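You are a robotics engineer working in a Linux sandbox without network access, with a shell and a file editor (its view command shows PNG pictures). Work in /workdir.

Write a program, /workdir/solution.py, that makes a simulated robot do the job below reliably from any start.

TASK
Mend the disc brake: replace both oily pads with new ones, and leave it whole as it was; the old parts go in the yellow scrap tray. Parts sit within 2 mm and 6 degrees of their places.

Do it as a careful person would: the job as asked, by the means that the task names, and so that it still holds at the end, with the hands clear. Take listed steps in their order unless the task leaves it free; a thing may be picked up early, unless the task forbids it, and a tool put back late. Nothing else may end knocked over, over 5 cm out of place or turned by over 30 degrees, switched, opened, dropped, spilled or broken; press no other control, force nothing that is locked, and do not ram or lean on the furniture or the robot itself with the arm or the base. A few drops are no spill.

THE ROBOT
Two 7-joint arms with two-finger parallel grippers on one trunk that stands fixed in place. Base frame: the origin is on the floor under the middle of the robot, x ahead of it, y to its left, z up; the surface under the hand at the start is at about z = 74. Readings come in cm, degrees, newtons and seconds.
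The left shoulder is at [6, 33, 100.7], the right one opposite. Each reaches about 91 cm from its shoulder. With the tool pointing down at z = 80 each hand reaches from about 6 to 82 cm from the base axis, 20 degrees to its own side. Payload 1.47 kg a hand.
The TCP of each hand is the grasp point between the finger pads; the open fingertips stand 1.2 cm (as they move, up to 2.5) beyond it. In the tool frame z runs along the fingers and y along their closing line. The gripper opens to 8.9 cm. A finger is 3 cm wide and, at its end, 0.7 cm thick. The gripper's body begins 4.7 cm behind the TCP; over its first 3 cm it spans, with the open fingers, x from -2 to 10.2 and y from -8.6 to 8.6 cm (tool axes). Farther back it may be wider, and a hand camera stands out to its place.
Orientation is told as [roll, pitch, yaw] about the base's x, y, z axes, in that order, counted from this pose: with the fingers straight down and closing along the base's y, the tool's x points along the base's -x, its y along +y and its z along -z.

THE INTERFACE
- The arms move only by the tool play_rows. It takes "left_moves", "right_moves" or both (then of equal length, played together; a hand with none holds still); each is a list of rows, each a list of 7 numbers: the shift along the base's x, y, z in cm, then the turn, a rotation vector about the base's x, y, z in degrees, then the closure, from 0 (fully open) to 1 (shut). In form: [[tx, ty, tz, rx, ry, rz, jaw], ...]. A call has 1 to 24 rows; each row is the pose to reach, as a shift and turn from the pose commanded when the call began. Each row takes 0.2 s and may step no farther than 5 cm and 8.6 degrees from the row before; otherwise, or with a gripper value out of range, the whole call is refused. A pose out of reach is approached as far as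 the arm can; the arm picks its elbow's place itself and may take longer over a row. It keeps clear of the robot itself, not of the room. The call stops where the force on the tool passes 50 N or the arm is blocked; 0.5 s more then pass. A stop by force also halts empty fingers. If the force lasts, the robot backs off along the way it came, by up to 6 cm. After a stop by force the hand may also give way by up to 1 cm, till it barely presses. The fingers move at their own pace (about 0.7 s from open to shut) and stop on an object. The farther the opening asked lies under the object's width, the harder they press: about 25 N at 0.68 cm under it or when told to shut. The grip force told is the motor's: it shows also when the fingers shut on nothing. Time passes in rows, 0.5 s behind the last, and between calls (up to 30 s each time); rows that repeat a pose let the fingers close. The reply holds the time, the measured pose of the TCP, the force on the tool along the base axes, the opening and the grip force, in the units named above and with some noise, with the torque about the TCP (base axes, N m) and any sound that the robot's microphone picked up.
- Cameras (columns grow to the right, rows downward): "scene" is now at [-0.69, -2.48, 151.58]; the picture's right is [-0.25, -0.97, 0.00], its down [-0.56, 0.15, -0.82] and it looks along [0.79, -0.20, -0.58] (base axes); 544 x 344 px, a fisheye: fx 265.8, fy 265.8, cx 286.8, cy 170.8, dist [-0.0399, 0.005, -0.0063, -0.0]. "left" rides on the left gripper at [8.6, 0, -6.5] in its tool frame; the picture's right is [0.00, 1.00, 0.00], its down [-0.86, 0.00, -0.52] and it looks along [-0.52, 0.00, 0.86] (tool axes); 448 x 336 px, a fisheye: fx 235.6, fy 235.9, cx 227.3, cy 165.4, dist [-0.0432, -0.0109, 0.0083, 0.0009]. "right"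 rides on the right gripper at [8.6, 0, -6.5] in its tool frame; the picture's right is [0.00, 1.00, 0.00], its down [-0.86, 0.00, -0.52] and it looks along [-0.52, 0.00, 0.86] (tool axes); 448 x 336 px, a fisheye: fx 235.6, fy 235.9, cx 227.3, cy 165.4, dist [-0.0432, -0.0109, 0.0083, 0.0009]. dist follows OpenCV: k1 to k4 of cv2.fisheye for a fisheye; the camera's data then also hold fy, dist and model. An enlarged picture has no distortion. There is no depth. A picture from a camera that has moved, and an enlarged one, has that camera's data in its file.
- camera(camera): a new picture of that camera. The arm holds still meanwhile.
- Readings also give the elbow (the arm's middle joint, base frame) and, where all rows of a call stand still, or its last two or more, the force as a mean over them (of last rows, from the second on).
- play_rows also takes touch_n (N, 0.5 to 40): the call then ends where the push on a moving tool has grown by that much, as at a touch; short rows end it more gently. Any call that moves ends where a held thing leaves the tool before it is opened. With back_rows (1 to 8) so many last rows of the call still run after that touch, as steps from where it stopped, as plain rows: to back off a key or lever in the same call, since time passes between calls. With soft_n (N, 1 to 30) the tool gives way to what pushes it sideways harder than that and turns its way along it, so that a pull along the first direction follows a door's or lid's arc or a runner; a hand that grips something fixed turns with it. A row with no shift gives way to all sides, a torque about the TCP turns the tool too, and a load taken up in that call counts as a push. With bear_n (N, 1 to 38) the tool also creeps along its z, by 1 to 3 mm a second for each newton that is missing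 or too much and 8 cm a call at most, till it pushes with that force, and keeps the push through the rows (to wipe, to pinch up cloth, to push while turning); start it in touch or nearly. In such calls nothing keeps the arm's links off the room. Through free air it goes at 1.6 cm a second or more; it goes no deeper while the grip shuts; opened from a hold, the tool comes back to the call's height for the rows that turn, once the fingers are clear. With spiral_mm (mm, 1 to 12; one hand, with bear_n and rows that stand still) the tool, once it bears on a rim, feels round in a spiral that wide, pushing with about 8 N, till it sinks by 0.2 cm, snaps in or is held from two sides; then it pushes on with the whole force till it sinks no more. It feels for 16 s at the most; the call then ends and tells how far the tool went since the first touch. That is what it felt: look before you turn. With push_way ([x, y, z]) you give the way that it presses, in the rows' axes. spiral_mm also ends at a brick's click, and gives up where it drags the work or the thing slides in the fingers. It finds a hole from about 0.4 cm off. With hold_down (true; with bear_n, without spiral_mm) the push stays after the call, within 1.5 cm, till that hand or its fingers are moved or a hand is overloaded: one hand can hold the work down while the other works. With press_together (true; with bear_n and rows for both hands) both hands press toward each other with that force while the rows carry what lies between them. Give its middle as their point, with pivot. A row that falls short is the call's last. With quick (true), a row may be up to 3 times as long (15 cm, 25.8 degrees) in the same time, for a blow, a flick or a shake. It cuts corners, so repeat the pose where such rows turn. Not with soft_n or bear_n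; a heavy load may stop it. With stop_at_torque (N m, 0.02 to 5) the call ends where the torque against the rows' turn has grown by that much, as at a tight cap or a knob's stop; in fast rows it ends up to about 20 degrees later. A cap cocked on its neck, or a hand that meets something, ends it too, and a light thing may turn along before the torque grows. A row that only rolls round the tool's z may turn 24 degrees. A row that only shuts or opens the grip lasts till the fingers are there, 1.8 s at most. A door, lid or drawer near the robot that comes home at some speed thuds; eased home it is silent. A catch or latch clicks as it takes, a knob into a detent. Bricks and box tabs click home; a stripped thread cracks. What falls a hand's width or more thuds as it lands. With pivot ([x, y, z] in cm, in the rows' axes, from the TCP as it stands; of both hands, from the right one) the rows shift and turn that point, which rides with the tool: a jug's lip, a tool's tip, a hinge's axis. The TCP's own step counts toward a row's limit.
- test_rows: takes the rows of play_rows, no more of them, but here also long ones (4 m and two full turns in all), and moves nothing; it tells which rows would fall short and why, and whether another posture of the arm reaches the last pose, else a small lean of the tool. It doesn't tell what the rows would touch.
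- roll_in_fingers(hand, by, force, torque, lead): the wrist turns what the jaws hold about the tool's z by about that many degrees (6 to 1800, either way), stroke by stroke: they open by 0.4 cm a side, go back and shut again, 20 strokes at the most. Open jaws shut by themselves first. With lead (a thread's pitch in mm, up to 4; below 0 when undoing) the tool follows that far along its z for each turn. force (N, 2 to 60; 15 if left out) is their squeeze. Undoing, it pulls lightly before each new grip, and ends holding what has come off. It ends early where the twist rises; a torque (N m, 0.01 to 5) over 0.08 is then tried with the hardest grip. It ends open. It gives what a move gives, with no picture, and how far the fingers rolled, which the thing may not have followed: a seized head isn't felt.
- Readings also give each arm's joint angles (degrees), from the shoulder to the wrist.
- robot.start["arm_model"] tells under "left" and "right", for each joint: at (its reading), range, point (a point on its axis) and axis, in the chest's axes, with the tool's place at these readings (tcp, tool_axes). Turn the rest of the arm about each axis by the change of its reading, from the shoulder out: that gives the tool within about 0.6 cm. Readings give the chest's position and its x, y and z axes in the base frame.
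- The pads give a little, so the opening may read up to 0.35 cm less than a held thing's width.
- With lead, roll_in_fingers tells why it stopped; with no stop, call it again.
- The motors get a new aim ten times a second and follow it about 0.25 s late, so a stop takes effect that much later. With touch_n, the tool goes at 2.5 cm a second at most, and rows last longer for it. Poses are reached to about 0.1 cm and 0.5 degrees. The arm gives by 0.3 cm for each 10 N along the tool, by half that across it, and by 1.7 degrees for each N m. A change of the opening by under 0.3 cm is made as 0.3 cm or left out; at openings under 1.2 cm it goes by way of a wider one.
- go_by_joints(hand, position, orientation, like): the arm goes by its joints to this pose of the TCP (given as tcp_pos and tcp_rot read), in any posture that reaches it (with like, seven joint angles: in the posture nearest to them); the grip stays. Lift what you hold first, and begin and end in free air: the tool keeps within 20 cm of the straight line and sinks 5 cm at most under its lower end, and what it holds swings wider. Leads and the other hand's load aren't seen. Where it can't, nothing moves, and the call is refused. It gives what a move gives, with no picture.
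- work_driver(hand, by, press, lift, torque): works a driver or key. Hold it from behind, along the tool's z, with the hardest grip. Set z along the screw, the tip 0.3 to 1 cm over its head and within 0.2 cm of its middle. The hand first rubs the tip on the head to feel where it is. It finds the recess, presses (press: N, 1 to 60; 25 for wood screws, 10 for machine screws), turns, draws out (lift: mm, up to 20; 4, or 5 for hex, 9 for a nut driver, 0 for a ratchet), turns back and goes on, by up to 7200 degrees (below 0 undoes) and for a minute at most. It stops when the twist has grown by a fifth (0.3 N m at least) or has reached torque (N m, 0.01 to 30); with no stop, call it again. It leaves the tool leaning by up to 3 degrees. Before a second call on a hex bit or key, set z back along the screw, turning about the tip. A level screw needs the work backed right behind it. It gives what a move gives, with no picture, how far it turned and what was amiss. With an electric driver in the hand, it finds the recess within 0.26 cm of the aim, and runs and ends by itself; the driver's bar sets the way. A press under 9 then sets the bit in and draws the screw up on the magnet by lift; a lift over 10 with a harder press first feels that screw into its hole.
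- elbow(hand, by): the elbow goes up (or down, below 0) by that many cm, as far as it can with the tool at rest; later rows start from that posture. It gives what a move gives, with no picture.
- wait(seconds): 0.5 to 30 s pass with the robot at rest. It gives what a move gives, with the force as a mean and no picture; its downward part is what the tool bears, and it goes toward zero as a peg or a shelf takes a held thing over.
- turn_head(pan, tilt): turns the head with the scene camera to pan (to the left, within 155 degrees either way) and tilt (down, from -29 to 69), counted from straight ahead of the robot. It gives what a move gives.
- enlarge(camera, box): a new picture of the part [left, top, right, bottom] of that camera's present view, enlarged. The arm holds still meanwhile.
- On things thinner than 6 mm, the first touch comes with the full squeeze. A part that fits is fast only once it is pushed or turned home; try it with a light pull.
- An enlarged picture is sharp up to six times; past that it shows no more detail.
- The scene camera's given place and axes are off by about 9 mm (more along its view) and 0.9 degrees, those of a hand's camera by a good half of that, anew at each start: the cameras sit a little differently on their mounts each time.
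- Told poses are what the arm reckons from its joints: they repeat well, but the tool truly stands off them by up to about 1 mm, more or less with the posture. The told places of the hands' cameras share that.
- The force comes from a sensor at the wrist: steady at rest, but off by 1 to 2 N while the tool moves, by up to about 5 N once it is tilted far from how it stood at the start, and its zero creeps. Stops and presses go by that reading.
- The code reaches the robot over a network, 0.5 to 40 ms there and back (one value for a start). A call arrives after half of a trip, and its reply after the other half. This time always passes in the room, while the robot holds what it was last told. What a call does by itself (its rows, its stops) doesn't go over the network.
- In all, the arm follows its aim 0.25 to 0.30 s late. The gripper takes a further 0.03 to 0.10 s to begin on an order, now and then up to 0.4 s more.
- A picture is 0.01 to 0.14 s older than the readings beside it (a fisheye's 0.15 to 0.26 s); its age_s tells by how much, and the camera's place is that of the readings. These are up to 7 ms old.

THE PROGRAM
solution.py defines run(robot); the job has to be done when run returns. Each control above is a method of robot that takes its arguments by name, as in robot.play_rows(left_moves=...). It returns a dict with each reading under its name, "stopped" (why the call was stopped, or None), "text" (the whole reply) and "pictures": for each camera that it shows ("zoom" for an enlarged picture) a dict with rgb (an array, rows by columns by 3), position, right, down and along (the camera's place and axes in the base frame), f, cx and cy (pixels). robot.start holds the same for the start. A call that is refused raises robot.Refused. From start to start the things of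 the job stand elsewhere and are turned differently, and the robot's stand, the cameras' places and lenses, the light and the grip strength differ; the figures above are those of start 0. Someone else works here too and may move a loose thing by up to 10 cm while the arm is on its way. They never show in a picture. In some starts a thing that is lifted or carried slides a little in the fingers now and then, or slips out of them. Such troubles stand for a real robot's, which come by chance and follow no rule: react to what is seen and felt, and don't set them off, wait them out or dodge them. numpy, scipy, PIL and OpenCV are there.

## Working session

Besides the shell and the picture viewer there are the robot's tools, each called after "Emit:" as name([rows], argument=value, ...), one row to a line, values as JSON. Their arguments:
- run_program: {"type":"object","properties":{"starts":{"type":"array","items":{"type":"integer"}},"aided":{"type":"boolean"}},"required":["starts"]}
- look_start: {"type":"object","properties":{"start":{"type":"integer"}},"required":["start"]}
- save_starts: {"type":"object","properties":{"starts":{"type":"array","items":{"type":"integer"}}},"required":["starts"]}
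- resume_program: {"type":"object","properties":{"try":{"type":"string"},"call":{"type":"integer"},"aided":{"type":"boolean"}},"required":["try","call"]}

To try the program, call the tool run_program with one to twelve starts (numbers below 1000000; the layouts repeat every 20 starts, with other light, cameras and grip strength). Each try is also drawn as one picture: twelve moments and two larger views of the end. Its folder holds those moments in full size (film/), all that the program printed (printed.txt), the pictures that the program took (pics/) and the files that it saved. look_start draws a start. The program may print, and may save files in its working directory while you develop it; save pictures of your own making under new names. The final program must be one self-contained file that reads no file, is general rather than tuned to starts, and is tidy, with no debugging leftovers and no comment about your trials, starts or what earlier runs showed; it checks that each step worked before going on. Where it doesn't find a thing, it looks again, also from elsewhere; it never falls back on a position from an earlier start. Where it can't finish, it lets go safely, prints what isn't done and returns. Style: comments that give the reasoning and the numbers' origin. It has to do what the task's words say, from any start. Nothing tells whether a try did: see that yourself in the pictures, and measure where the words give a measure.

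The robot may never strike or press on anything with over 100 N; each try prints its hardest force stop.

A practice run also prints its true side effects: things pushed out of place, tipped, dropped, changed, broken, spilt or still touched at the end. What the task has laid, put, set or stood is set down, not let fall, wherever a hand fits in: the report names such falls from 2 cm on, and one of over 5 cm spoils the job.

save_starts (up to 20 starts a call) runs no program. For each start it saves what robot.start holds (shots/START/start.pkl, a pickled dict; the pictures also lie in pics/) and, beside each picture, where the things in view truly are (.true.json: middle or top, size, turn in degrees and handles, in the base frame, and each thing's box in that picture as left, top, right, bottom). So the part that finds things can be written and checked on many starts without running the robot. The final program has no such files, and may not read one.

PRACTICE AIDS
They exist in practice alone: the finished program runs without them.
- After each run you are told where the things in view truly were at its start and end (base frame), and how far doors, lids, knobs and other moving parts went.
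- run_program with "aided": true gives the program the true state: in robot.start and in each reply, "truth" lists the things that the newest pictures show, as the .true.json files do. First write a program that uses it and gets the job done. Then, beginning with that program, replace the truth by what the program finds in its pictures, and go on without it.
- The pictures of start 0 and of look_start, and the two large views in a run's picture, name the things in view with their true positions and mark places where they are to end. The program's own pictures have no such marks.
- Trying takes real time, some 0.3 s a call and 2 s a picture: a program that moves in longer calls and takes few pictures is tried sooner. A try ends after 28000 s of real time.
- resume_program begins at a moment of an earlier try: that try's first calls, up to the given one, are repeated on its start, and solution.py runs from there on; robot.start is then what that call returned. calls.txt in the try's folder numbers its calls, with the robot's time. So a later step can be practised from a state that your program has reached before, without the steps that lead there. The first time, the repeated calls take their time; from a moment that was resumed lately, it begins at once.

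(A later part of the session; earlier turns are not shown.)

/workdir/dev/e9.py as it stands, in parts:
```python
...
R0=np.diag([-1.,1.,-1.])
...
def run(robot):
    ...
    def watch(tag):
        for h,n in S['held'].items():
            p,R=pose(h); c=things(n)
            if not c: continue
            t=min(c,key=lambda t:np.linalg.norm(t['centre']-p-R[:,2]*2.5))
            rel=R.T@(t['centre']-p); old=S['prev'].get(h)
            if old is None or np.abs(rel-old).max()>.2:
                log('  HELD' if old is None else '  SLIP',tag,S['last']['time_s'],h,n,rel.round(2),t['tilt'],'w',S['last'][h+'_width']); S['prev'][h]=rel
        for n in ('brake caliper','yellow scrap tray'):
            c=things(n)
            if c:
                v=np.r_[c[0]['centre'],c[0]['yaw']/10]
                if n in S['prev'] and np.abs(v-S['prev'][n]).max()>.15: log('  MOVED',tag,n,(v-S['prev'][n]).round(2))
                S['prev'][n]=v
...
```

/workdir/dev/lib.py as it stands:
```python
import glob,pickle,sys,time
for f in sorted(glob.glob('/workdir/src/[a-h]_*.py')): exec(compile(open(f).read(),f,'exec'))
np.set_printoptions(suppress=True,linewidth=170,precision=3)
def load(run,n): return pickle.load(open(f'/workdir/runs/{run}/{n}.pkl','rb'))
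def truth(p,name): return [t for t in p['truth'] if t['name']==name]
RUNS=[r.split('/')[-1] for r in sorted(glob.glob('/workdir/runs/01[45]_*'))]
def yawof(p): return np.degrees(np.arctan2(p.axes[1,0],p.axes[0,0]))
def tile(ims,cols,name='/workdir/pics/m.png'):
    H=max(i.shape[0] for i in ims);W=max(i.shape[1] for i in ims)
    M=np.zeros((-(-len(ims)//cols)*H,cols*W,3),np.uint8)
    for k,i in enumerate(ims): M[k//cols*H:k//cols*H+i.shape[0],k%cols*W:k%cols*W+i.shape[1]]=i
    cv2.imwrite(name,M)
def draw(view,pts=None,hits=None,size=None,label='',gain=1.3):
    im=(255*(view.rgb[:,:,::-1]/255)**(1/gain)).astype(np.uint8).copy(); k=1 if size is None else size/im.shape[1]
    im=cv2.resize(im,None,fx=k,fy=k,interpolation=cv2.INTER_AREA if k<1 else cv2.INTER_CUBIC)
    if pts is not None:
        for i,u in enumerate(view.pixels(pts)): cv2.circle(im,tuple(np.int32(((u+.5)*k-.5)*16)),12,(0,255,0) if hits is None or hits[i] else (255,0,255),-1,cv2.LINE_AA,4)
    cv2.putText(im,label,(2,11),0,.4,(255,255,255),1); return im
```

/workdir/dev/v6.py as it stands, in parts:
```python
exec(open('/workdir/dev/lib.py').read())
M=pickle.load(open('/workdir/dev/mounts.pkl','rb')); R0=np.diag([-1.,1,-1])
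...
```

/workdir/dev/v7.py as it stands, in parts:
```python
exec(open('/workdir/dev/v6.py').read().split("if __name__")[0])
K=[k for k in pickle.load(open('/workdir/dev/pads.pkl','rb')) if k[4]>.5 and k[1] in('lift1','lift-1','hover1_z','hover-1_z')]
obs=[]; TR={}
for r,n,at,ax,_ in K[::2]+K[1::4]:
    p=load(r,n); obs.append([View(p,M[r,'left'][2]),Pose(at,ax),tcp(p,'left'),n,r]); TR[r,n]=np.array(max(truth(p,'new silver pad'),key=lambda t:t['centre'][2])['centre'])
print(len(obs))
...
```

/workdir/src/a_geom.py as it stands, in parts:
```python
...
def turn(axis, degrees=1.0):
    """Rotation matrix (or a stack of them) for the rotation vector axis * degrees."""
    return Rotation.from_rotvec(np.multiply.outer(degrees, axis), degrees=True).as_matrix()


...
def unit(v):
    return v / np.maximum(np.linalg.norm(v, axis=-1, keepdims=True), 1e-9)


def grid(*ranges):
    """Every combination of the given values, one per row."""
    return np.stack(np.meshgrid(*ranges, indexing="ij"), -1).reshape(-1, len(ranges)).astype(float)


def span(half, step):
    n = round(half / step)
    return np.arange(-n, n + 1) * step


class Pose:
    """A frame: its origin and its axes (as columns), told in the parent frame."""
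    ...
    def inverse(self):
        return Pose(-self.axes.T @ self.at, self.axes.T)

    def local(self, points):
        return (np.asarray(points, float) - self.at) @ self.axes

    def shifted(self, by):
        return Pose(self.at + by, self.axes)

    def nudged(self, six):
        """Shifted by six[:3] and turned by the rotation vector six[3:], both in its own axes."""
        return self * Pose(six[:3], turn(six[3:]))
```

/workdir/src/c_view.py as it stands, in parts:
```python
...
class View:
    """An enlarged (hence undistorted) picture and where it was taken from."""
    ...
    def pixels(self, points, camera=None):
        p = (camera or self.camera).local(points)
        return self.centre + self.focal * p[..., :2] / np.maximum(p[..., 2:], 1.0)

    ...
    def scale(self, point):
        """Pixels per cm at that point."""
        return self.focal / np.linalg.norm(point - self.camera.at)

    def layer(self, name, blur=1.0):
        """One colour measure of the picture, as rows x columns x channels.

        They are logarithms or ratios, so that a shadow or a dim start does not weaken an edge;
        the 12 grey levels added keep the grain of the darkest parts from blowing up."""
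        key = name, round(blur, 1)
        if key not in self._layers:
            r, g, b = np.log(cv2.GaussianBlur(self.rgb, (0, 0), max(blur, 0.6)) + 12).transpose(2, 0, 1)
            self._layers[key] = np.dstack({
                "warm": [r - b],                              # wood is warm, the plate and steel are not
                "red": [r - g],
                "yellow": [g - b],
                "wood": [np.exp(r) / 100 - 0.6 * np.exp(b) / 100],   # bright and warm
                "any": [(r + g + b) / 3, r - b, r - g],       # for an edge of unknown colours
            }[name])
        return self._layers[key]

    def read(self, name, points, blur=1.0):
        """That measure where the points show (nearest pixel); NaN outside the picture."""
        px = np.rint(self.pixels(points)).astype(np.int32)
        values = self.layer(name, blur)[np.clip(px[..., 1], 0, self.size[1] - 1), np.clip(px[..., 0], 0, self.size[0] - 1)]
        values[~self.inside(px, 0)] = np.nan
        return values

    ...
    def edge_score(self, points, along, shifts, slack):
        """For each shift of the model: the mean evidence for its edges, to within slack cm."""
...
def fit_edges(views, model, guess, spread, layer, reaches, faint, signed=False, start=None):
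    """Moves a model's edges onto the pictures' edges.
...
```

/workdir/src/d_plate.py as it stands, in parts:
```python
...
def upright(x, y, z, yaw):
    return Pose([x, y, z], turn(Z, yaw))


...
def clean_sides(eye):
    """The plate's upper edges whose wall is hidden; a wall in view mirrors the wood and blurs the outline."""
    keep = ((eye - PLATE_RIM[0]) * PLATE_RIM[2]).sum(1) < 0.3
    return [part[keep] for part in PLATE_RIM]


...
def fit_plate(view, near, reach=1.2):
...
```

View /workdir/pics/m.png

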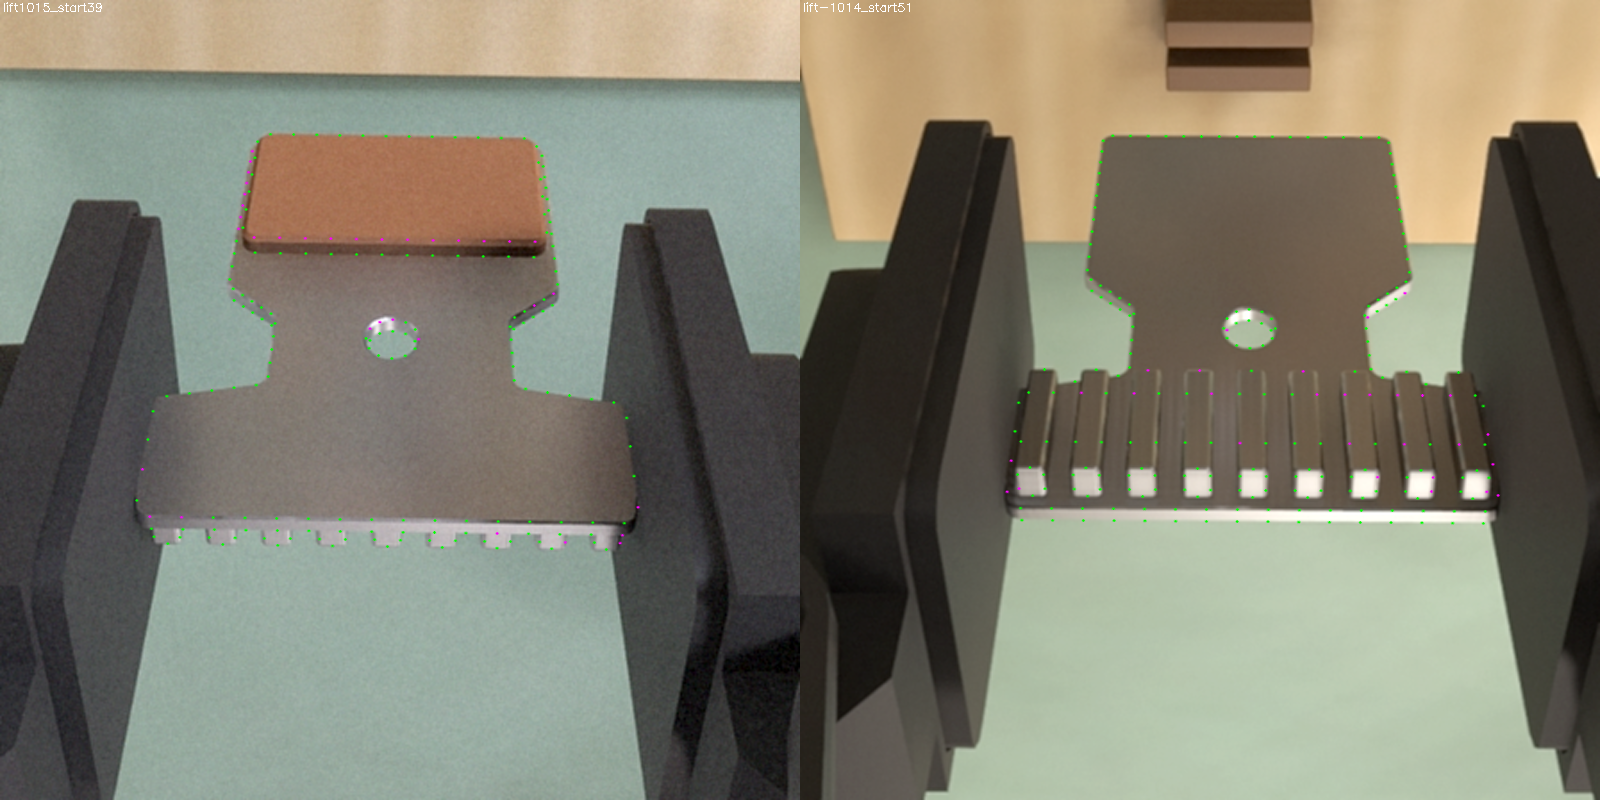

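```bash
cd /workdir; cp src/e_pad.py dev/e_pad_old.py; cat > src/e_pad.py <<'E'
# A pad's own frame: origin in the pin hole, X across, Y towards the fins, Z up to the head.
# The sizes are read off enlarged pictures; the outline is (half width, height) from foot to top.
PAD_OUTLINE = np.array([(1.585, -2.845), (1.585, -0.655), (1.09, -0.255), (1.09, 0.56), (2.045, 0.735), (2.01, 1.955)])
PAD_FOOT, PAD_TOP, PAD_WIDTH = -2.845, 1.955, 4.2
PAD_FACE, PAD_HOLE = 0.075, 0.24                 # half the sheet's thickness; the hole's radius
LINING = np.array([(-1.5, -0.275, -2.8), (1.5, -PAD_FACE, -1.13)])      # opposite corners
FIN, FIN_PITCH = np.array([(-0.11, PAD_FACE, 0.825), (0.11, 0.42, 1.84)]), 0.45


def dots(corners, counts):
    """Evenly spread points on a chain of straight edges, each with its edge's direction."""
    corners = np.array(corners, float)
    return [(a + (b - a) * (k + 0.5) / n, unit(b - a))
            for a, b, n in zip(corners, corners[1:], np.broadcast_to(counts, len(corners) - 1)) for k in range(n)]


def pad_edges():
    marks = []
    for y in (-PAD_FACE, PAD_FACE):
        for side in (-1, 1):
            outline = [(0, y, PAD_FOOT), *((side * x, y, z) for x, z in PAD_OUTLINE), (0, y, PAD_TOP)]
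            marks += dots(outline, (8, 12, 5, 5, 5, 4, 8))
        marks += [(spin @ (PAD_HOLE, y, 0), spin @ Z) for spin in turn(Y, np.arange(0, 360, 30))]
    (x0, y0, z0), (x1, y1, z1) = LINING
    marks += dots([(x0, y0, z0), (x1, y0, z0), (x1, y0, z1), (x0, y0, z1), (x0, y0, z0)], (12, 6, 12, 6))
    marks += dots([(x0, y1, z1), (x1, y1, z1)], 12)
    for middle in np.arange(-4, 5) * FIN_PITCH:
        (x0, y0, z0), (x1, y1, z1) = FIN + middle * X
        marks += dots([(x0, y0, z1), (x0, y1, z1), (x0, y1, z0), (x1, y1, z0), (x1, y1, z1), (x1, y0, z1), (x0, y0, z1)], (2, 2, 1, 2, 2, 1))
        marks += dots([(x0, y1, z1), (x1, y1, z1)], 1)
    return tuple(np.array(column) for column in zip(*marks))


PAD_POINTS, PAD_ALONG = pad_edges()


def in_box(points, corners):
    return ((points > corners[0]) & (points < corners[1])).all(-1)


def in_pad(points):
    x, y, z = np.moveaxis(points, -1, 0)
    sheet = (abs(y) < PAD_FACE) & (abs(x) < np.interp(z, *PAD_OUTLINE.T[::-1], 0, 0)) & (np.hypot(x, z) > PAD_HOLE)
    nearest_fin = np.clip(np.rint(x / FIN_PITCH), -4, 4) * FIN_PITCH
    return sheet | in_box(points, LINING) | in_box(points - nearest_fin[..., None] * X, FIN)


@functools.cache
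def pad_shows_from(eye):
    rays = unit(np.array(eye) - PAD_POINTS)[:, None] * np.geomspace(0.02, 2.5, 30)[:, None]
    return ~in_pad(PAD_POINTS[:, None] + rays).any(1)


def pad_shows(view, pose, above):
    """Which of the pad's edge points are not hidden by itself, and lie above that height of it."""
    eye = np.rint(14 * unit(pose.local(view.camera.at)))
    return pad_shows_from(tuple(eye)) & (PAD_POINTS[:, 2] > above)


def search_pad(views, poses, shifts, slack, above=-9):
    """Scores each pose at each shift; gives (score, pose at its best shift), the best first."""
    found = []
    for pose in poses:
        score = 0
        for view in views:
            shows = pad_shows(view, pose.shifted(shifts.mean(0)), above)
            score = score + view.edge_score(pose(PAD_POINTS[shows]), PAD_ALONG[shows] @ pose.axes.T, shifts, slack) / len(views)
        found.append((score.max(), pose.shifted(shifts[score.argmax()])))
    return sorted(found, key=lambda f: -f[0])


def fit_pad(views, pose, spread, above=-9):
    """The pad's exact pose, and the share of its edge points that the pictures bear out."""
    shows = [pad_shows(view, pose, above) for view in views]

    def model(x, i):
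        p = pose.nudged(x)
        return views[i].camera, p(PAD_POINTS[shows[i]]), PAD_ALONG[shows[i]] @ p.axes.T, None

    x, hits = fit_edges(views, model, np.zeros(6), np.array(spread, float), "any", (0.08, 0.06, 0.04, 0.04), FAINT_EDGE)
    return pose.nudged(x), np.concatenate(hits).mean()
E
sed -i '1i import functools\n' src/a_geom.py
cat >> dev/lib.py <<'E'
M=pickle.load(open('/workdir/dev/mounts.pkl','rb')); R0=np.diag([-1.,1,-1])
def tcp(p,h): s=p['state']; return Pose(s[h+'_tcp_pos'],Rotation.from_euler('xyz',s[h+'_tcp_rot'],degrees=True).as_matrix()@R0)
def V(r,n):
    p=load(r,n); return p,View(p,M[r,p['hand']][2] if p['hand']!='scene' else np.zeros(6))
def padpic(v,P,size=400,label='',above=-9): return draw(v,P(PAD_POINTS[pad_shows(v,P,above)]),None,size,label)
E
cat > dev/v8.py <<'E'
exec(open('/workdir/dev/lib.py').read())
def held(r,n,fins_away,xoff):
    p,v=V(r,n); T=tcp(p,'left')
    ax=np.array([[0,1,0],[-1,0,0],[0,0,-1]]).T if fins_away else np.array([[0,-1,0],[1,0,0],[0,0,-1]]).T
    ax=ax*[np.linalg.det(ax),1,1]
    poses=[T*Pose([xoff,0,1.0],turn(Y,a))*Pose([0,0,1.2],ax) for a in span(12,3)]
    sh=grid(span(.5,.1),span(.15,.05),span(.6,.1)+.3)@T.axes.T
    f=search_pad([v],poses,sh,.08); P,hit=fit_pad([v],f[0][1],[.3,.3,.3,5,1,1])
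    return v,T,P,hit,f[0][0],p
E_={}
for r in RUNS:
    s=r[9:]
    for n,fa,xo in (('lift1',1,0),('hover1_z',1,0),('lift-1',0,-1),('hover-1_z',0,-1)):
        try: t=time.time(); v,T,P,hit,sc,p=held(r,n,fa,xo)
        except FileNotFoundError: continue
        I=T.inverse()*P; tr=max(truth(p,'new silver pad'),key=lambda t:t['centre'][2]); e=P([0,.07,-.445])-tr['centre']
        s+=' | %5.2f %5.2f %4.2f %4.1f(%d) %.2f %.2f'%(*I([0,0,PAD_FOOT]),np.degrees(np.arcsin(I.axes[0,2])),tr['tilt'],sc,hit); E_.setdefault(n,[]).append(e)
    print(s)
print(time.time()-t)
for n,e in E_.items(): print(n,np.mean(e,0),np.std(e,0),abs(np.array(e)).max(0))
E
python3 dev/v8.py
```

```text
11 | -0.10  0.06 5.09 -1.3(2) 0.65 0.81 | -0.09  0.09 5.06 -1.1(1) 0.62 0.78 | -1.18  0.04 5.04  1.3(1) 0.66 0.89 | -1.17  0.05 5.00  1.3(1) 0.63 0.87
17 |  0.04 -0.08 5.04 -1.1(2) 0.64 0.87 |  0.06 -0.07 5.00 -1.2(2) 0.62 0.84 | -1.12 -0.08 5.08  1.4(1) 0.64 0.90 | -1.08 -0.07 5.01  1.4(1) 0.62 0.86
31 |  0.11 -0.11 5.06 -0.8(1) 0.62 0.77 |  0.14 -0.12 5.03 -0.9(1) 0.60 0.81 | -0.91 -0.09 5.04  1.3(2) 0.68 0.90 | -0.84 -0.07 5.02  1.2(1) 0.66 0.90
51 | -0.14  0.08 5.02 -0.4(1) 0.63 0.82 | -0.14  0.09 5.02 -0.4(1) 0.62 0.84 | -1.08  0.07 4.97  1.3(1) 0.66 0.89 | -1.10  0.08 4.95  1.2(2) 0.64 0.86
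20 |  0.05  0.10 5.00 -0.7(1) 0.62 0.81
21 |  0.03 -0.02 4.99 -1.1(2) 0.63 0.82 |  0.06  0.01 4.96 -0.9(2) 0.61 0.78 | -1.07 -0.02 4.98  1.2(1) 0.65 0.92 | -1.04 -0.02 4.93  1.0(1) 0.66 0.89
23 | -0.07 -0.04 4.82 -0.8(1) 0.62 0.79 | -0.04 -0.00 4.85 -0.9(1) 0.59 0.79 | -1.02 -0.01 5.04  1.1(1) 0.67 0.90 | -0.97  0.00 5.05  1.0(1) 0.64 0.81
24 | -0.06  0.02 5.01 -0.7(1) 0.63 0.80 | -0.02  0.03 4.99 -0.9(1) 0.60 0.77 | -1.11  0.10 5.14  1.5(1) 0.65 0.91 | -1.09  0.10 5.13  1.2(1) 0.63 0.85
28 |  0.17  0.14 4.98 -0.9(2) 0.63 0.77 |  0.16  0.16 5.00 -1.0(2) 0.61 0.80 | -0.91  0.11 5.03  1.6(2) 0.65 0.88 | -0.90  0.09 5.03  1.5(1) 0.66 0.85
29 |  0.07 -0.12 5.23 -0.8(1) 0.65 0.77 |  0.12 -0.10 5.18 -1.0(1) 0.66 0.72 | -0.95 -0.13 5.11  1.4(1) 0.65 0.90 | -0.93 -0.13 5.15  1.2(2) 0.66 0.90
32 |  0.20  0.13 5.15 -1.0(2) 0.62 0.78 |  0.16  0.12 5.15 -1.1(1) 0.61 0.78 | -0.98  0.09 5.09  1.8(1) 0.64 0.86 | -0.95  0.09 5.09  1.7(2) 0.64 0.90
33 | -0.01  0.14 5.00 -0.5(1) 0.64 0.78 | -0.02  0.09 4.99 -0.6(1) 0.66 0.80 | -1.08  0.13 4.91  1.4(1) 0.66 0.90 | -1.07  0.13 4.85  1.4(1) 0.66 0.87
34 | -0.11 -0.01 5.09 -1.2(2) 0.63 0.78 | -0.12  0.01 5.58 -0.6(1) 0.63 0.79 | -1.08 -0.04 5.06  1.5(1) 0.65 0.89 | -1.04 -0.03 5.04  1.3(2) 0.65 0.83
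35 | -0.09 -0.05 5.04 -1.2(2) 0.62 0.78 | -0.09 -0.10 5.06 -1.3(2) 0.59 0.77 | -1.16 -0.03 5.11  1.6(2) 0.65 0.89 | -1.14 -0.06 5.10  1.5(2) 0.65 0.83
37 | -0.03 -0.08 5.13 -0.9(1) 0.63 0.74 | -0.01 -0.09 5.12 -0.8(2) 0.62 0.76 | -1.16 -0.08 5.26  1.5(1) 0.67 0.93 | -1.12 -0.07 5.25  1.3(2) 0.65 0.89
39 | -0.02 -0.09 5.07 -0.8(1) 0.62 0.80 |  0.03 -0.07 5.11 -1.0(1) 0.60 0.79 | -1.01 -0.10 5.14  1.5(1) 0.65 0.92 | -0.98 -0.10 5.13  1.4(1) 0.64 0.88
0.24330997467041016
lift1 [-0.003  0.05  -0.057] [0.088 0.108 0.096] [0.136 0.2   0.238]
hover1_z [ 0.002  0.059 -0.054] [0.095 0.089 0.097] [0.172 0.185 0.212]
lift-1 [-0.005 -0.001 -0.044] [0.09  0.099 0.093] [0.167 0.177 0.204]
hover-1_z [-0.003  0.002 -0.043] [0.106 0.109 0.104] [0.155 0.203 0.24 ]
```

```bash
cd /workdir; cat > dev/v9.py <<'E'
exec(open('/workdir/dev/v8.py').read().split('E_={}')[0])
E_={}; ims=[]
for r in RUNS:
    s=r[9:]
    try: v,T,P,hit,sc,p=held(r,'hover1_z',1,0)
    except FileNotFoundError: continue
    tr=max(truth(p,'new silver pad'),key=lambda t:t['centre'][2]); ep=P([0,.07,-.445])-tr['centre']
    for n in ('old1','hover1','seated1','hover-1','seated-1','prehold','prepin','pinR','pliers'):
        try: p,v=V(r,n)
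        except FileNotFoundError: continue
        c=truth(p,'brake caliper')[0]; z=M[r,p['hand']][0][2]; t=time.time()
        Q,h,sc=fit_plate(v,upright(c['centre'][0]+.5,c['centre'][1]-.4,z,c['yaw']+2 if abs(c['yaw'])<20 else 2))
        e=(Q.at-c['centre'])[:2]; E_.setdefault(n,[]).append(np.r_[e,e-ep[:2],(yawof(Q)-c['yaw']+45)%90-45,sc,h.mean()])
        if r=='015_start37': ims.append(draw(v,Q(clean_sides(Q.local(v.camera.at))[0]),None,400,n+str(h.round(1))))
print(time.time()-t)
for n,e in E_.items(): print('%9s'%n,np.mean(e,0).round(2),np.std(e,0).round(2),np.min(e,0)[-2:].round(2))
tile(ims,4)
E
python3 dev/v9.py
```

```text
0.04119300842285156
     old1 [-0.01  0.11 -0.02  0.05 -0.17  0.79  0.82] [0.1  0.13 0.06 0.08 0.28 0.01 0.04] [0.76 0.78]
   hover1 [-0.02  0.03 -0.03 -0.03 -0.17  0.78  0.83] [0.11 0.11 0.06 0.05 0.29 0.02 0.02] [0.75 0.81]
  seated1 [ 0.01  0.03  0.01 -0.03 -0.15  0.99  0.98] [0.09 0.11 0.05 0.04 0.29 0.02 0.03] [0.94 0.92]
  hover-1 [-0.02  0.11 -0.02  0.05 -0.16  0.8   0.78] [0.09 0.28 0.04 0.24 0.3  0.02 0.04] [0.77 0.71]
 seated-1 [ 0.01 -0.03  0.01 -0.09 -0.13  0.91  0.87] [0.1  0.26 0.04 0.23 0.28 0.05 0.08] [0.8  0.79]
  prehold [ 0.07  0.03  0.07 -0.03 -0.09  0.8   0.8 ] [0.23 0.11 0.19 0.04 0.19 0.04 0.04] [0.71 0.74]
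   prepin [ 0.    0.01  0.   -0.05  0.04  0.94  0.84] [0.09 0.08 0.17 0.16 0.2  0.01 0.02] [0.91 0.79]
     pinR [ 0.01 -0.01  0.01 -0.07 -0.01  0.88  0.87] [0.1  0.07 0.17 0.15 0.31 0.01 0.03] [0.86 0.8 ]
   pliers [ 0.02 -0.01  0.02 -0.07 -0.03  0.86  0.85] [0.1  0.07 0.18 0.16 0.29 0.02 0.02] [0.81 0.79]
```

View /workdir/pics/m.png

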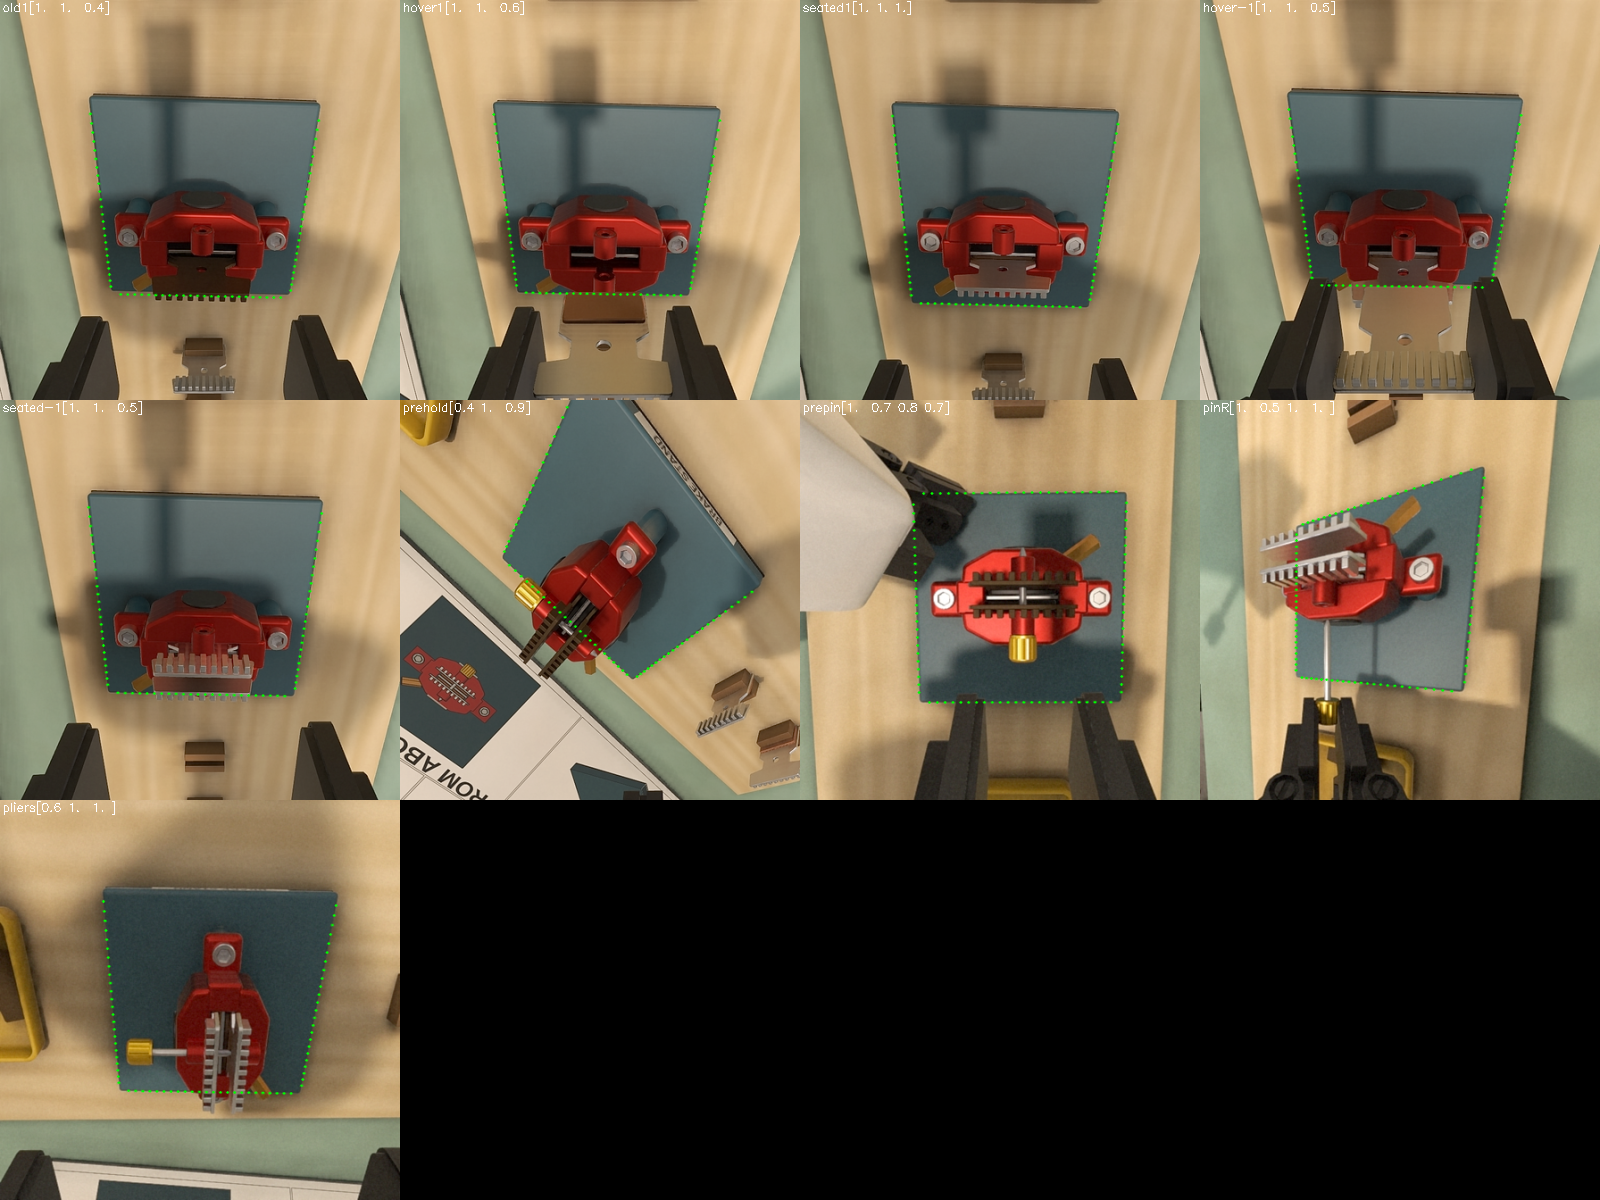

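```bash
cd /workdir; python3 - <<'E'
exec(open('dev/lib.py').read())
p=load(RUNS[0],'scene'); print({k:(v if k not in('rgb','truth','state') else np.shape(v)) for k,v in p.items()}); print(p['state'])
s=pickle.load(open('shots/0/start.pkl','rb')); print(s.keys()); print({k:(v if k!='rgb' else v.shape) for k,v in s['pictures']['left'].items()}); print({k:(v if k!='rgb' else v.shape) for k,v in s['pictures']['scene'].items()}); print(s['arm_model']['left'])
ims=[draw(V(r,'scene')[1],size=400,label=r,gain=1) for r in RUNS[:8]]+[draw(V(r,n)[1],size=400,label=r,gain=1) for r,n in zip(RUNS[8:],('tray-1','tray1','tray_end','oldheld1'))]
tile(ims,4)
E
```

```text
{'position': array([ -2.26,   0.01, 148.51]), 'right': array([ 0.001, -1.   ,  0.   ]), 'down': array([-0.82 , -0.001, -0.573]), 'along': array([ 0.573,  0.001, -0.82 ]), 'f': 267.3, 'cx': 307.6, 'cy': 268.7, 'age_s': 0.217, 'rgb': (544, 544, 3), 'hand': 'scene', 'truth': (16,), 'state': ()}
{'left_tcp_pos': [39.99, 34.02, 104.03], 'left_tcp_rot': [0.2, -0.1, 45.0], 'left_force': [0.1, 0.1, -0.1], 'left_ft_torque': [-0.02, 0.01, 0.0], 'left_width': 8.88, 'left_grasp_force': 0.1, 'left_joint angles': [24.8, -29.5, -20.9, 130.4, -10.5, 77.7, -126.4], 'left_elbow': [-2.4, 39.0, 128.6], 'right_tcp_pos': [39.99, -33.98, 103.98], 'right_tcp_rot': [0.1, 0.0, -44.9], 'right_force': [-0.2, 0.2, 0.0], 'right_ft_torque': [-0.02, -0.02, 0.01], 'right_width': 8.88, 'right_grasp_force': 0.0, 'right_joint angles': [25.4, -29.6, -21.4, 130.6, -10.7, 77.5, -126.2], 'right_elbow': [-2.39, -39.11, 128.6]}
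dict_keys(['stopped', 'text', 'time_s', 'left_tcp_pos', 'left_tcp_rot', 'left_force', 'left_ft_torque', 'left_width', 'left_grasp_force', 'left_joint angles', 'left_elbow', 'right_tcp_pos', 'right_tcp_rot', 'right_force', 'right_ft_torque', 'right_width', 'right_grasp_force', 'right_joint angles', 'right_elbow', 'chest position', 'chest axes', 'head pan, tilt', 'pictures', 'arm_model'])
{'position': array([ 37.43,  27.19, 109.44]), 'right': array([-0.001,  1.   , -0.002]), 'down': array([0.855, 0.002, 0.519]), 'along': array([ 0.519, -0.002, -0.855]), 'f': 235.6, 'cx': 227.3, 'cy': 165.4, 'fy': 235.9, 'dist': array([-0.043, -0.011,  0.008,  0.001]), 'model': 'fisheye', 'age_s': 0.255, 'rgb': (336, 448, 3)}
{'position': array([ -0.69,  -2.48, 151.58]), 'right': array([-0.251, -0.968,  0.   ]), 'down': array([-0.561,  0.146, -0.815]), 'along': array([ 0.789, -0.205, -0.579]), 'f': 265.8, 'cx': 286.8, 'cy': 170.8, 'fy': 265.8, 'dist': array([-0.04 ,  0.005, -0.006, -0.   ]), 'model': 'fisheye', 'age_s': 0.177, 'rgb': (344, 544, 3)}
{'at': [90.62, -42.84, -61.23, 119.02, -36.7, 85.87, -139.53], 'range': [[-175.0, 175.0], [-116.0, 118.0], [-175.0, 175.0], [-3.0, 181.0], [-175.0, 175.0], [-95.0, 178.0], [-175.0, 175.0]], 'point': [[6.0, 33.0, 0.0], [6.0, 33.0, 0.0], [6.21, 52.92, 21.48], [10.8, 51.02, 23.2], [40.14, 32.12, 27.02], [40.14, 32.12, 27.02], [45.95, 27.18, 17.34]], 'axis': [[0.0, 0.0, -1.0], [0.9999, -0.0108, 0.0], [-0.0073, -0.6799, -0.7332], [0.4881, 0.6375, -0.5961], [-0.7596, 0.6466, 0.0695], [0.6482, 0.7615, 0.0001], [-0.002, 0.0016, 1.0]], 'slides': [False, False, False, False, False, False, False], 'tcp': [45.98, 27.15, 2.36], 'tool_axes': [[-1.0, -0.0011, -0.002], [-0.0011, 1.0, -0.0016], [0.002, -0.0016, -1.0]]}
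```

View /workdir/pics/m.png

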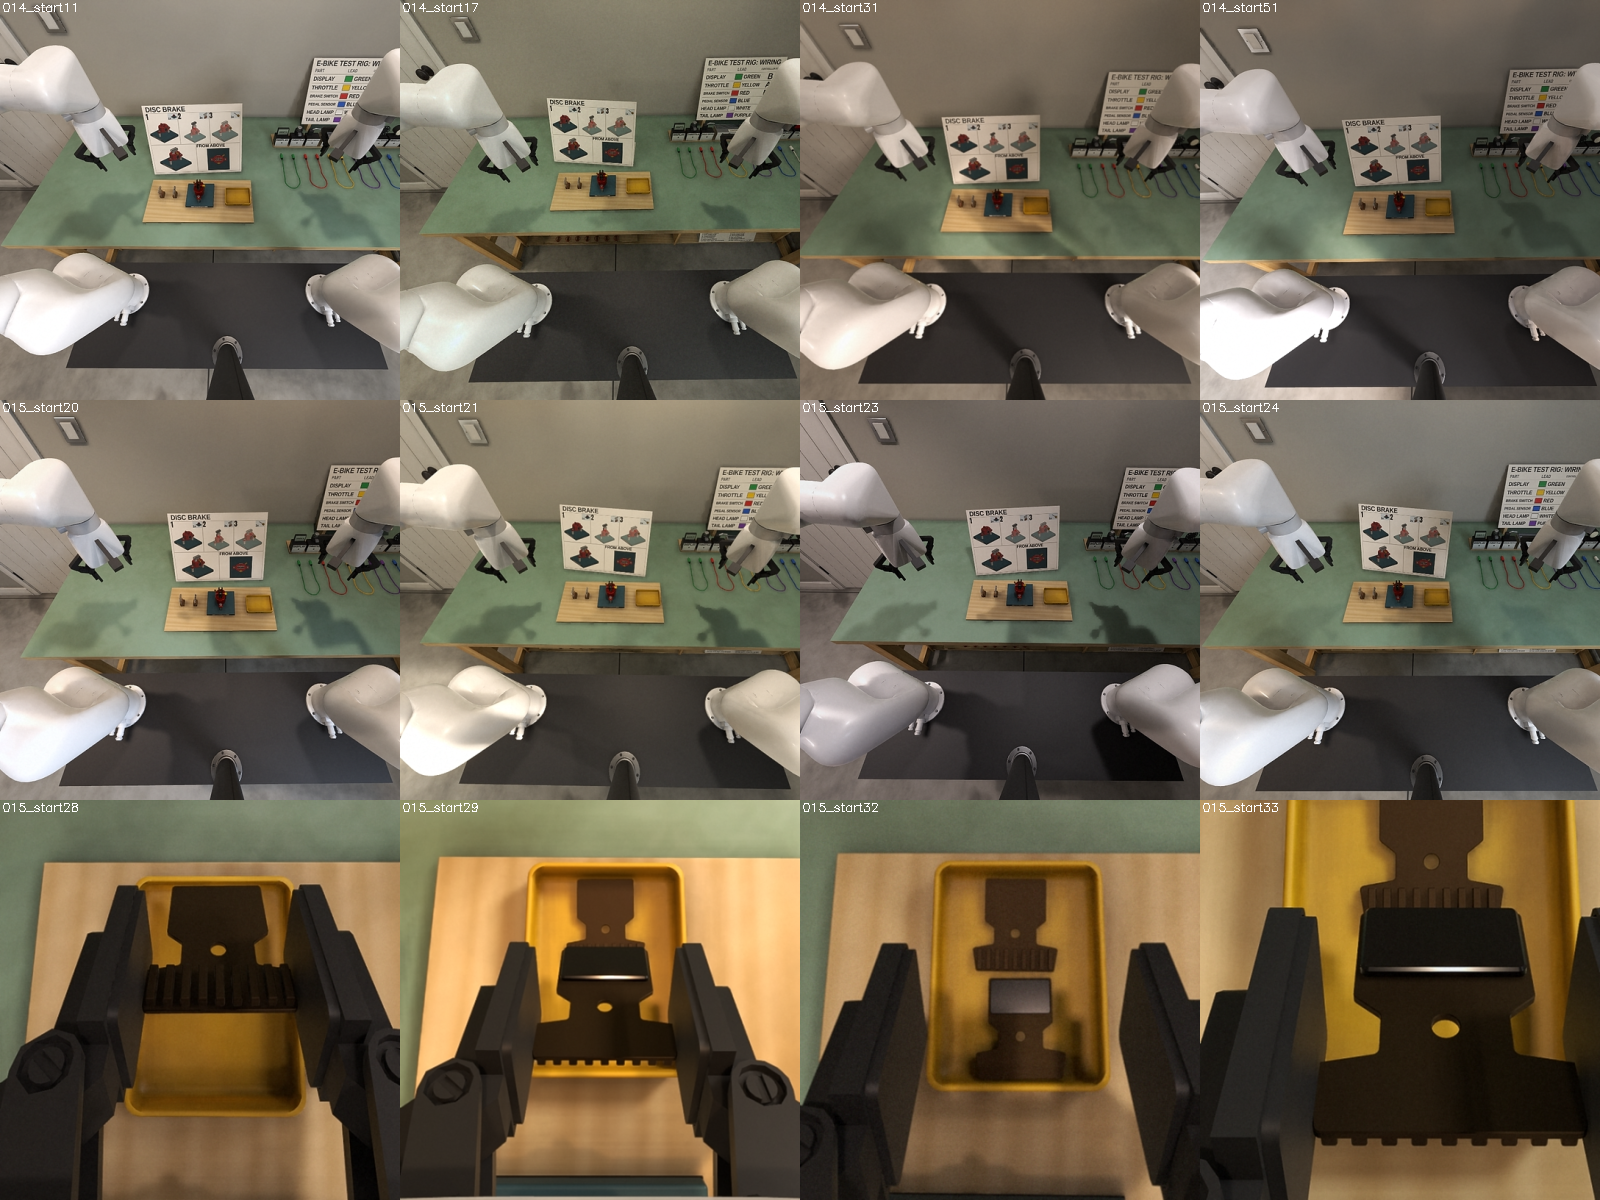

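```bash
cd /workdir; df -h . | tail -1; cp src/d_plate.py dev/d_plate_old.py
python3 - <<'E'
s=open('/workdir/src/c_view.py').read()
s=s.replace('''                "yellow": [g - b],\n''','''                "blue": [b - g],                              # far below zero on the tray and the pin's head\n''')
open('/workdir/src/c_view.py','w').write(s)
E
cat > src/d_plate.py <<'E'
def upright(x, y, z, yaw):
    return Pose([x, y, z], turn(Z, yaw))


class Slab:
    """A level rectangle that stands out from the wooden board; its frame lies in the middle of its top."""

    def __init__(self, name, half_x, half_y, corner, wall, coarse, fine):
        self.name, self.wall, self.coarse, self.fine = name, wall, coarse, fine
        rows = []
        for out, half, length in ((X, half_x, half_y), (-X, half_x, half_y), (Y, half_y, half_x), (-Y, half_y, half_x)):
            along = np.cross(Z, out)
            rows += [(half * out + s * along, along, out) for s in np.linspace(corner - length, length - corner, 24)]
        self.points, self.along, self.out = (np.array(column) for column in zip(*rows))

    def walls_shown(self, eye):
        return ((eye - self.points) * self.out).sum(1) > 0.3

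    def clean_edges(self, pose, eye):
        """The upper edges whose wall is hidden: a wall in view mirrors the wood and blurs the outline."""
        keep = ~self.walls_shown(pose.local(eye))
        return self.points[keep], self.along[keep], self.out[keep]

    def search(self, view, near, reach, twist):
        """The pose within reach cm and twist degrees of near at which the outline has the most contrast."""
        outline = (self.points - np.outer(self.walls_shown(near.local(view.camera.at)), self.wall * Z))[::2]
        shifts = grid(span(reach, 0.4), span(reach, 0.4), [0])[:, None]
        best = -1, near
        for yaw in span(twist, 3):
            pose = near * upright(0, 0, 0, yaw)
            outer, inner = (view.read(self.coarse, pose(outline + side * self.out[::2]) + shifts, 0.15 * view.scale(near.at))
                            for side in (0.45, -0.45))
            score = np.nan_to_num(np.clip((outer - inner) / 0.3, -0.5, 1)).mean(1)
            if score.max() > best[0]:
                best = score.max(), pose.shifted(shifts[score.argmax(), 0])
        return best

    def fit(self, view, near, reach=1.2, twist=6):
        """The exact pose at near's height, or None where the picture does not bear it out."""
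        score, pose = self.search(view, near, reach, twist)
        points, along, out = self.clean_edges(pose, view.camera.at)

        def model(x, _):
            p = pose * upright(*x)
            return view.camera, p(points), along @ p.axes.T, out @ p.axes.T

        x, (hits,) = fit_edges([view], model, np.zeros(4), np.array([1, 1, 0.02, 5]), self.fine, (0.4, 0.2, 0.08), 0.03, True)
        note(self.name, 'score %.2f' % score, hits.reshape(-1, 24).mean(1).round(2))  #dev
        return pose * upright(*x) if score > 0.6 and hits.mean() > 0.55 else None


PLATE = Slab("brake stand", 6.0, 6.0, corner=0.6, wall=1.0, coarse="warm", fine="wood")
TRAY = Slab("scrap tray", 4.25, 5.5, corner=1.2, wall=2.0, coarse="blue", fine="blue")


def calibrate(views, near):
    """The plate's pose and the camera's offset on its mount, from several views of the plate."""
    rough = [PLATE.search(view, near, 3.2, 6)[1] for view in views]
    outlines = [PLATE.clean_edges(pose, view.told.at) for view, pose in zip(views, rough)]

    def model(x, i):
        # x: the plate (4), the mount (6), and per view how far the arm stood off its told place (3)
        plate = near * upright(*x[:4])
        points, along, out = outlines[i]
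        camera = views[i].told.nudged(x[4:10]).shifted(x[10 + 3 * i:13 + 3 * i])
        return camera, plate(points), along @ plate.axes.T, out @ plate.axes.T

    def off_rough(x):
        return np.concatenate([(view.pixels(*model(x, i)[1::-1]) - view.pixels(rough[i](outlines[i][0]), view.told))[::12].ravel() / 8
                               for i, view in enumerate(views)] + [x / spread])

    spread = np.r_[3, 3, 2, 10, [0.6] * 6, [0.05] * 3 * len(views)]
    x = least_squares(off_rough, np.zeros(len(spread)), loss="soft_l1", x_scale=spread).x
    x, hits = fit_edges(views, model, np.zeros(len(spread)), spread, "wood", (0.7, 0.3, 0.12, 0.08), 0.03, True, start=x)
    return near * upright(*x[:4]), x[4:10], np.concatenate(hits).mean()


def ring(radius):
    return turn(Z, np.arange(0, 360, 15)) @ (radius * X)


def likeliest_stand(view, height):
    """The best place for a red thing on a cool plate amid warm wood, and how clear it is.

    The leaflet shows red brakes on plates too, but amid paper."""
    cells = grid(np.arange(20, 85), np.arange(-55, 56), [height])
    blur = 0.5 * view.scale(cells.mean(0))
    inner, outer = (np.median(np.nan_to_num(view.read("warm", cells[:, None] + ring(r), blur)), 1) for r in (5.2, 8.6))
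    red = np.nan_to_num(view.read("red", cells + 4 * Z, blur))
    score = np.minimum(outer - inner, red)
    return cells[score.argmax()], score.max()


def likeliest_tray(view, stand):
    cells = stand(grid(span(35, 1), span(35, 1), [0]))
    yellow = np.nan_to_num(-view.read("blue", cells, 2 * view.scale(stand.at)))
    return cells[yellow.argmax()]
E
python3 - <<'E'
s=open('/workdir/src/c_view.py').read()
s=s.replace('''values = self.layer(name, blur)[np.clip(px[..., 1], 0, self.size[1] - 1), np.clip(px[..., 0], 0, self.size[0] - 1)]''','''values = self.layer(name, blur)[np.clip(px[..., 1], 0, self.size[1] - 1), np.clip(px[..., 0], 0, self.size[0] - 1), 0]''')
open('/workdir/src/c_view.py','w').write(s)
s=open('/workdir/dev/lib.py').read()
s=s.replace("for f in sorted","NOTES=[]\ndef note(*a): NOTES.append(' '.join(map(str,a)))\nfor f in sorted",1)
open('/workdir/dev/lib.py','w').write(s)
E
cat > dev/v10.py <<'E'
exec(open('/workdir/dev/lib.py').read())
for r in RUNS:
    p,v=V(r,'scene'); C=np.array(truth(p,'brake caliper')[0]['centre']); T=np.array(truth(p,'yellow scrap tray')[0]['centre']); t=time.time()
    c,s=likeliest_stand(v,76)
    cells = grid(np.arange(20, 85), np.arange(-55, 56), [76]); blur = 0.5 * v.scale(cells.mean(0))
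    inner, outer = (np.median(np.nan_to_num(v.read("warm", cells[:, None] + ring(q), blur)), 1) for q in (5.2, 8.6)); red = np.nan_to_num(v.read("red", cells + 4 * Z, blur))
    far=np.linalg.norm(cells-c,axis=1)>7; k=np.minimum(outer-inner,red)[far].argmax(); j=np.linalg.norm(cells-c,axis=1).argmin()
    sc,P=PLATE.search(v,Pose(c),2.4,45); tr=likeliest_tray(v,P); s2,Q=TRAY.search(v,Pose(tr+Z),2.4,90)
    print(r[9:],(c-C)[:2],'best %.2f %.2f second %.2f %.2f'%((outer-inner)[j],red[j],(outer-inner)[far][k],red[far][k]),(cells[far][k]-C)[:2],'| %.2f'%sc,(P.at-C)[:2],'%.0f'%yawof(P),'| tray %.2f'%s2,(Q.at-T-P.at+C)[:2],'%.0f'%yawof(Q),'%.1fs'%(time.time()-t),end=' ')
    try: p,v=V(r,'tray_end'); Q=TRAY.fit(v,Pose([T[0]+.5,T[1]-.5,76.9])); print((Q.at-truth(p,'yellow scrap tray')[0]['centre'])[:2].round(2),'%.1f'%yawof(Q),NOTES[-1][10:])
    except FileNotFoundError: print()
E
python3 dev/v10.py
```

```text
/dev/vda        252G  2.5G   79G   3% /
11 [4.5 0. ] best 0.81 1.02 second 0.17 0.18 [26.5 -8. ] | 0.95 [4.5 0. ] 0 | tray 1.00 [ 0.  -0.3] -3 0.3s [-0.15  0.27] 0.2  score 1.00 [0.88 1.   1.   1.  ]
17 [0.5 0. ] best 0.80 0.98 second 0.23 0.26 [-33.5  36. ] | 0.95 [ 0.5 -0.8] 0 | tray 1.00 [ 0.4 -0.1] 0 0.3s [-0.24  0.  ] 0.2  score 1.00 [0.79 0.   1.   1.  ]
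31 [-0.5  0. ] best 0.78 1.13 second 0.32 0.17 [-15.5 -15. ] | 0.84 [-0.1  0.4] 0 | tray 0.96 [-0.2  0.1] -3 0.3s [ 0.09 -0.07] 0.1  score 1.00 [1. 1. 1. 1.]
51 [-1.5 -1. ] best 0.79 0.99 second 0.17 0.14 [-16.5  15. ] | 0.84 [-1.1 -0.6] 3 | tray 0.98 [ 0.292 -0.181] 3 0.3s [-0.12  0.17] -0.2  score 1.00 [1. 1. 1. 1.]
20 [1.5 0. ] best 0.77 0.80 second 0.10 0.39 [20.5 -9. ] | 0.87 [0.7 0.8] 0 | tray 1.00 [ 0.4 -0.3] -3 0.3s [-0.03 -0.12] -0.4  score 1.00 [1. 1. 1. 1.]
21 [-0.5  0. ] best 0.78 0.76 second 0.17 0.17 [-15.5  14. ] | 0.82 [-0.5 -0.4] 3 | tray 1.00 [-0.359  0.365] 0 0.3s [-0.03  0.12] -0.4  score 1.00 [1.   0.96 1.   1.  ]
23 [0.5 2. ] best 0.73 1.04 second 0.28 0.15 [-15.5 -14. ] | 0.86 [0.1 1.2] 0 | tray 0.98 [ 0.  -0.1] -3 0.3s [0.13 0.25] -0.2  score 1.00 [1. 1. 1. 1.]
24 [-1.5  0. ] best 0.81 1.15 second 0.18 0.20 [ 18.5 -12. ] | 0.92 [-0.7  0. ] 3 | tray 1.00 [-0.108  0.219] 0 0.3s [0.05 0.06] -0.2  score 1.00 [1. 1. 1. 1.]
28 [-0.5 -1. ] best 0.76 0.94 second 0.20 0.28 [17.5 -4. ] | 0.87 [-0.1 -1.4] 3 | tray 1.00 [-0.108  0.619] 0 0.3s [-0.13 -0.02] -0.0  score 1.00 [1. 1. 1. 1.]
29 [-0.5 -1. ] best 0.76 0.86 second 0.16 0.13 [-16.5  -8. ] | 0.86 [-0.9 -1. ] 0 | tray 1.00 [0.  0.5] 0 0.3s [ 0.14 -0.11] -0.3  score 1.00 [0.92 1.   1.   1.  ]
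32 [0.5 0. ] best 0.79 1.02 second 0.26 0.25 [-15.5   5. ] | 0.88 [ 0.1 -0.8] -3 | tray 1.00 [-0.088  0.376] 0 0.3s [-0.17 -0.07] -0.3  score 1.00 [1. 1. 1. 1.]
33 [-0.5  0. ] best 0.76 0.95 second 0.23 0.21 [-16.5   2. ] | 0.84 [-0.9  0.8] 3 | tray 1.00 [0.24  0.417] 0 0.3s [ 0.09 -0.11] -0.1  score 1.00 [0.62 1.   1.   1.  ]
34 [-0.5  3. ] best 0.78 0.77 second 0.14 0.35 [18.5 -8. ] | 0.84 [-0.5  2.6] 6 | tray 1.00 [0.193 0.08 ] 0 0.3s [0.05 0.13] 0.1  score 1.00 [0.79 1.   1.   1.  ]
35 [1.5 0. ] best 0.79 0.82 second 0.15 0.21 [-14.5 -12. ] | 0.88 [0.7 0. ] 0 | tray 1.00 [ 0.4 -0.1] -3 0.3s [0.16 0.04] 0.1  score 1.00 [1. 1. 1. 1.]
37 [-0.5 -2. ] best 0.76 1.02 second 0.20 0.28 [-33.5  36. ] | 0.83 [-0.5 -1.6] 0 | tray 1.00 [-0.2 -0.1] 0 0.3s [0.12 0.06] -0.2  score 1.00 [0.21 1.   1.   0.  ]
39 [-0.5  0. ] best 0.77 1.10 second 0.16 0.24 [20.5 -2. ] | 0.95 [-0.1  0. ] -3 | tray 1.00 [-0.088 -0.424] -3 0.3s [ 0.19 -0.04] -0.6  score 1.00 [1. 1. 1. 1.]
```

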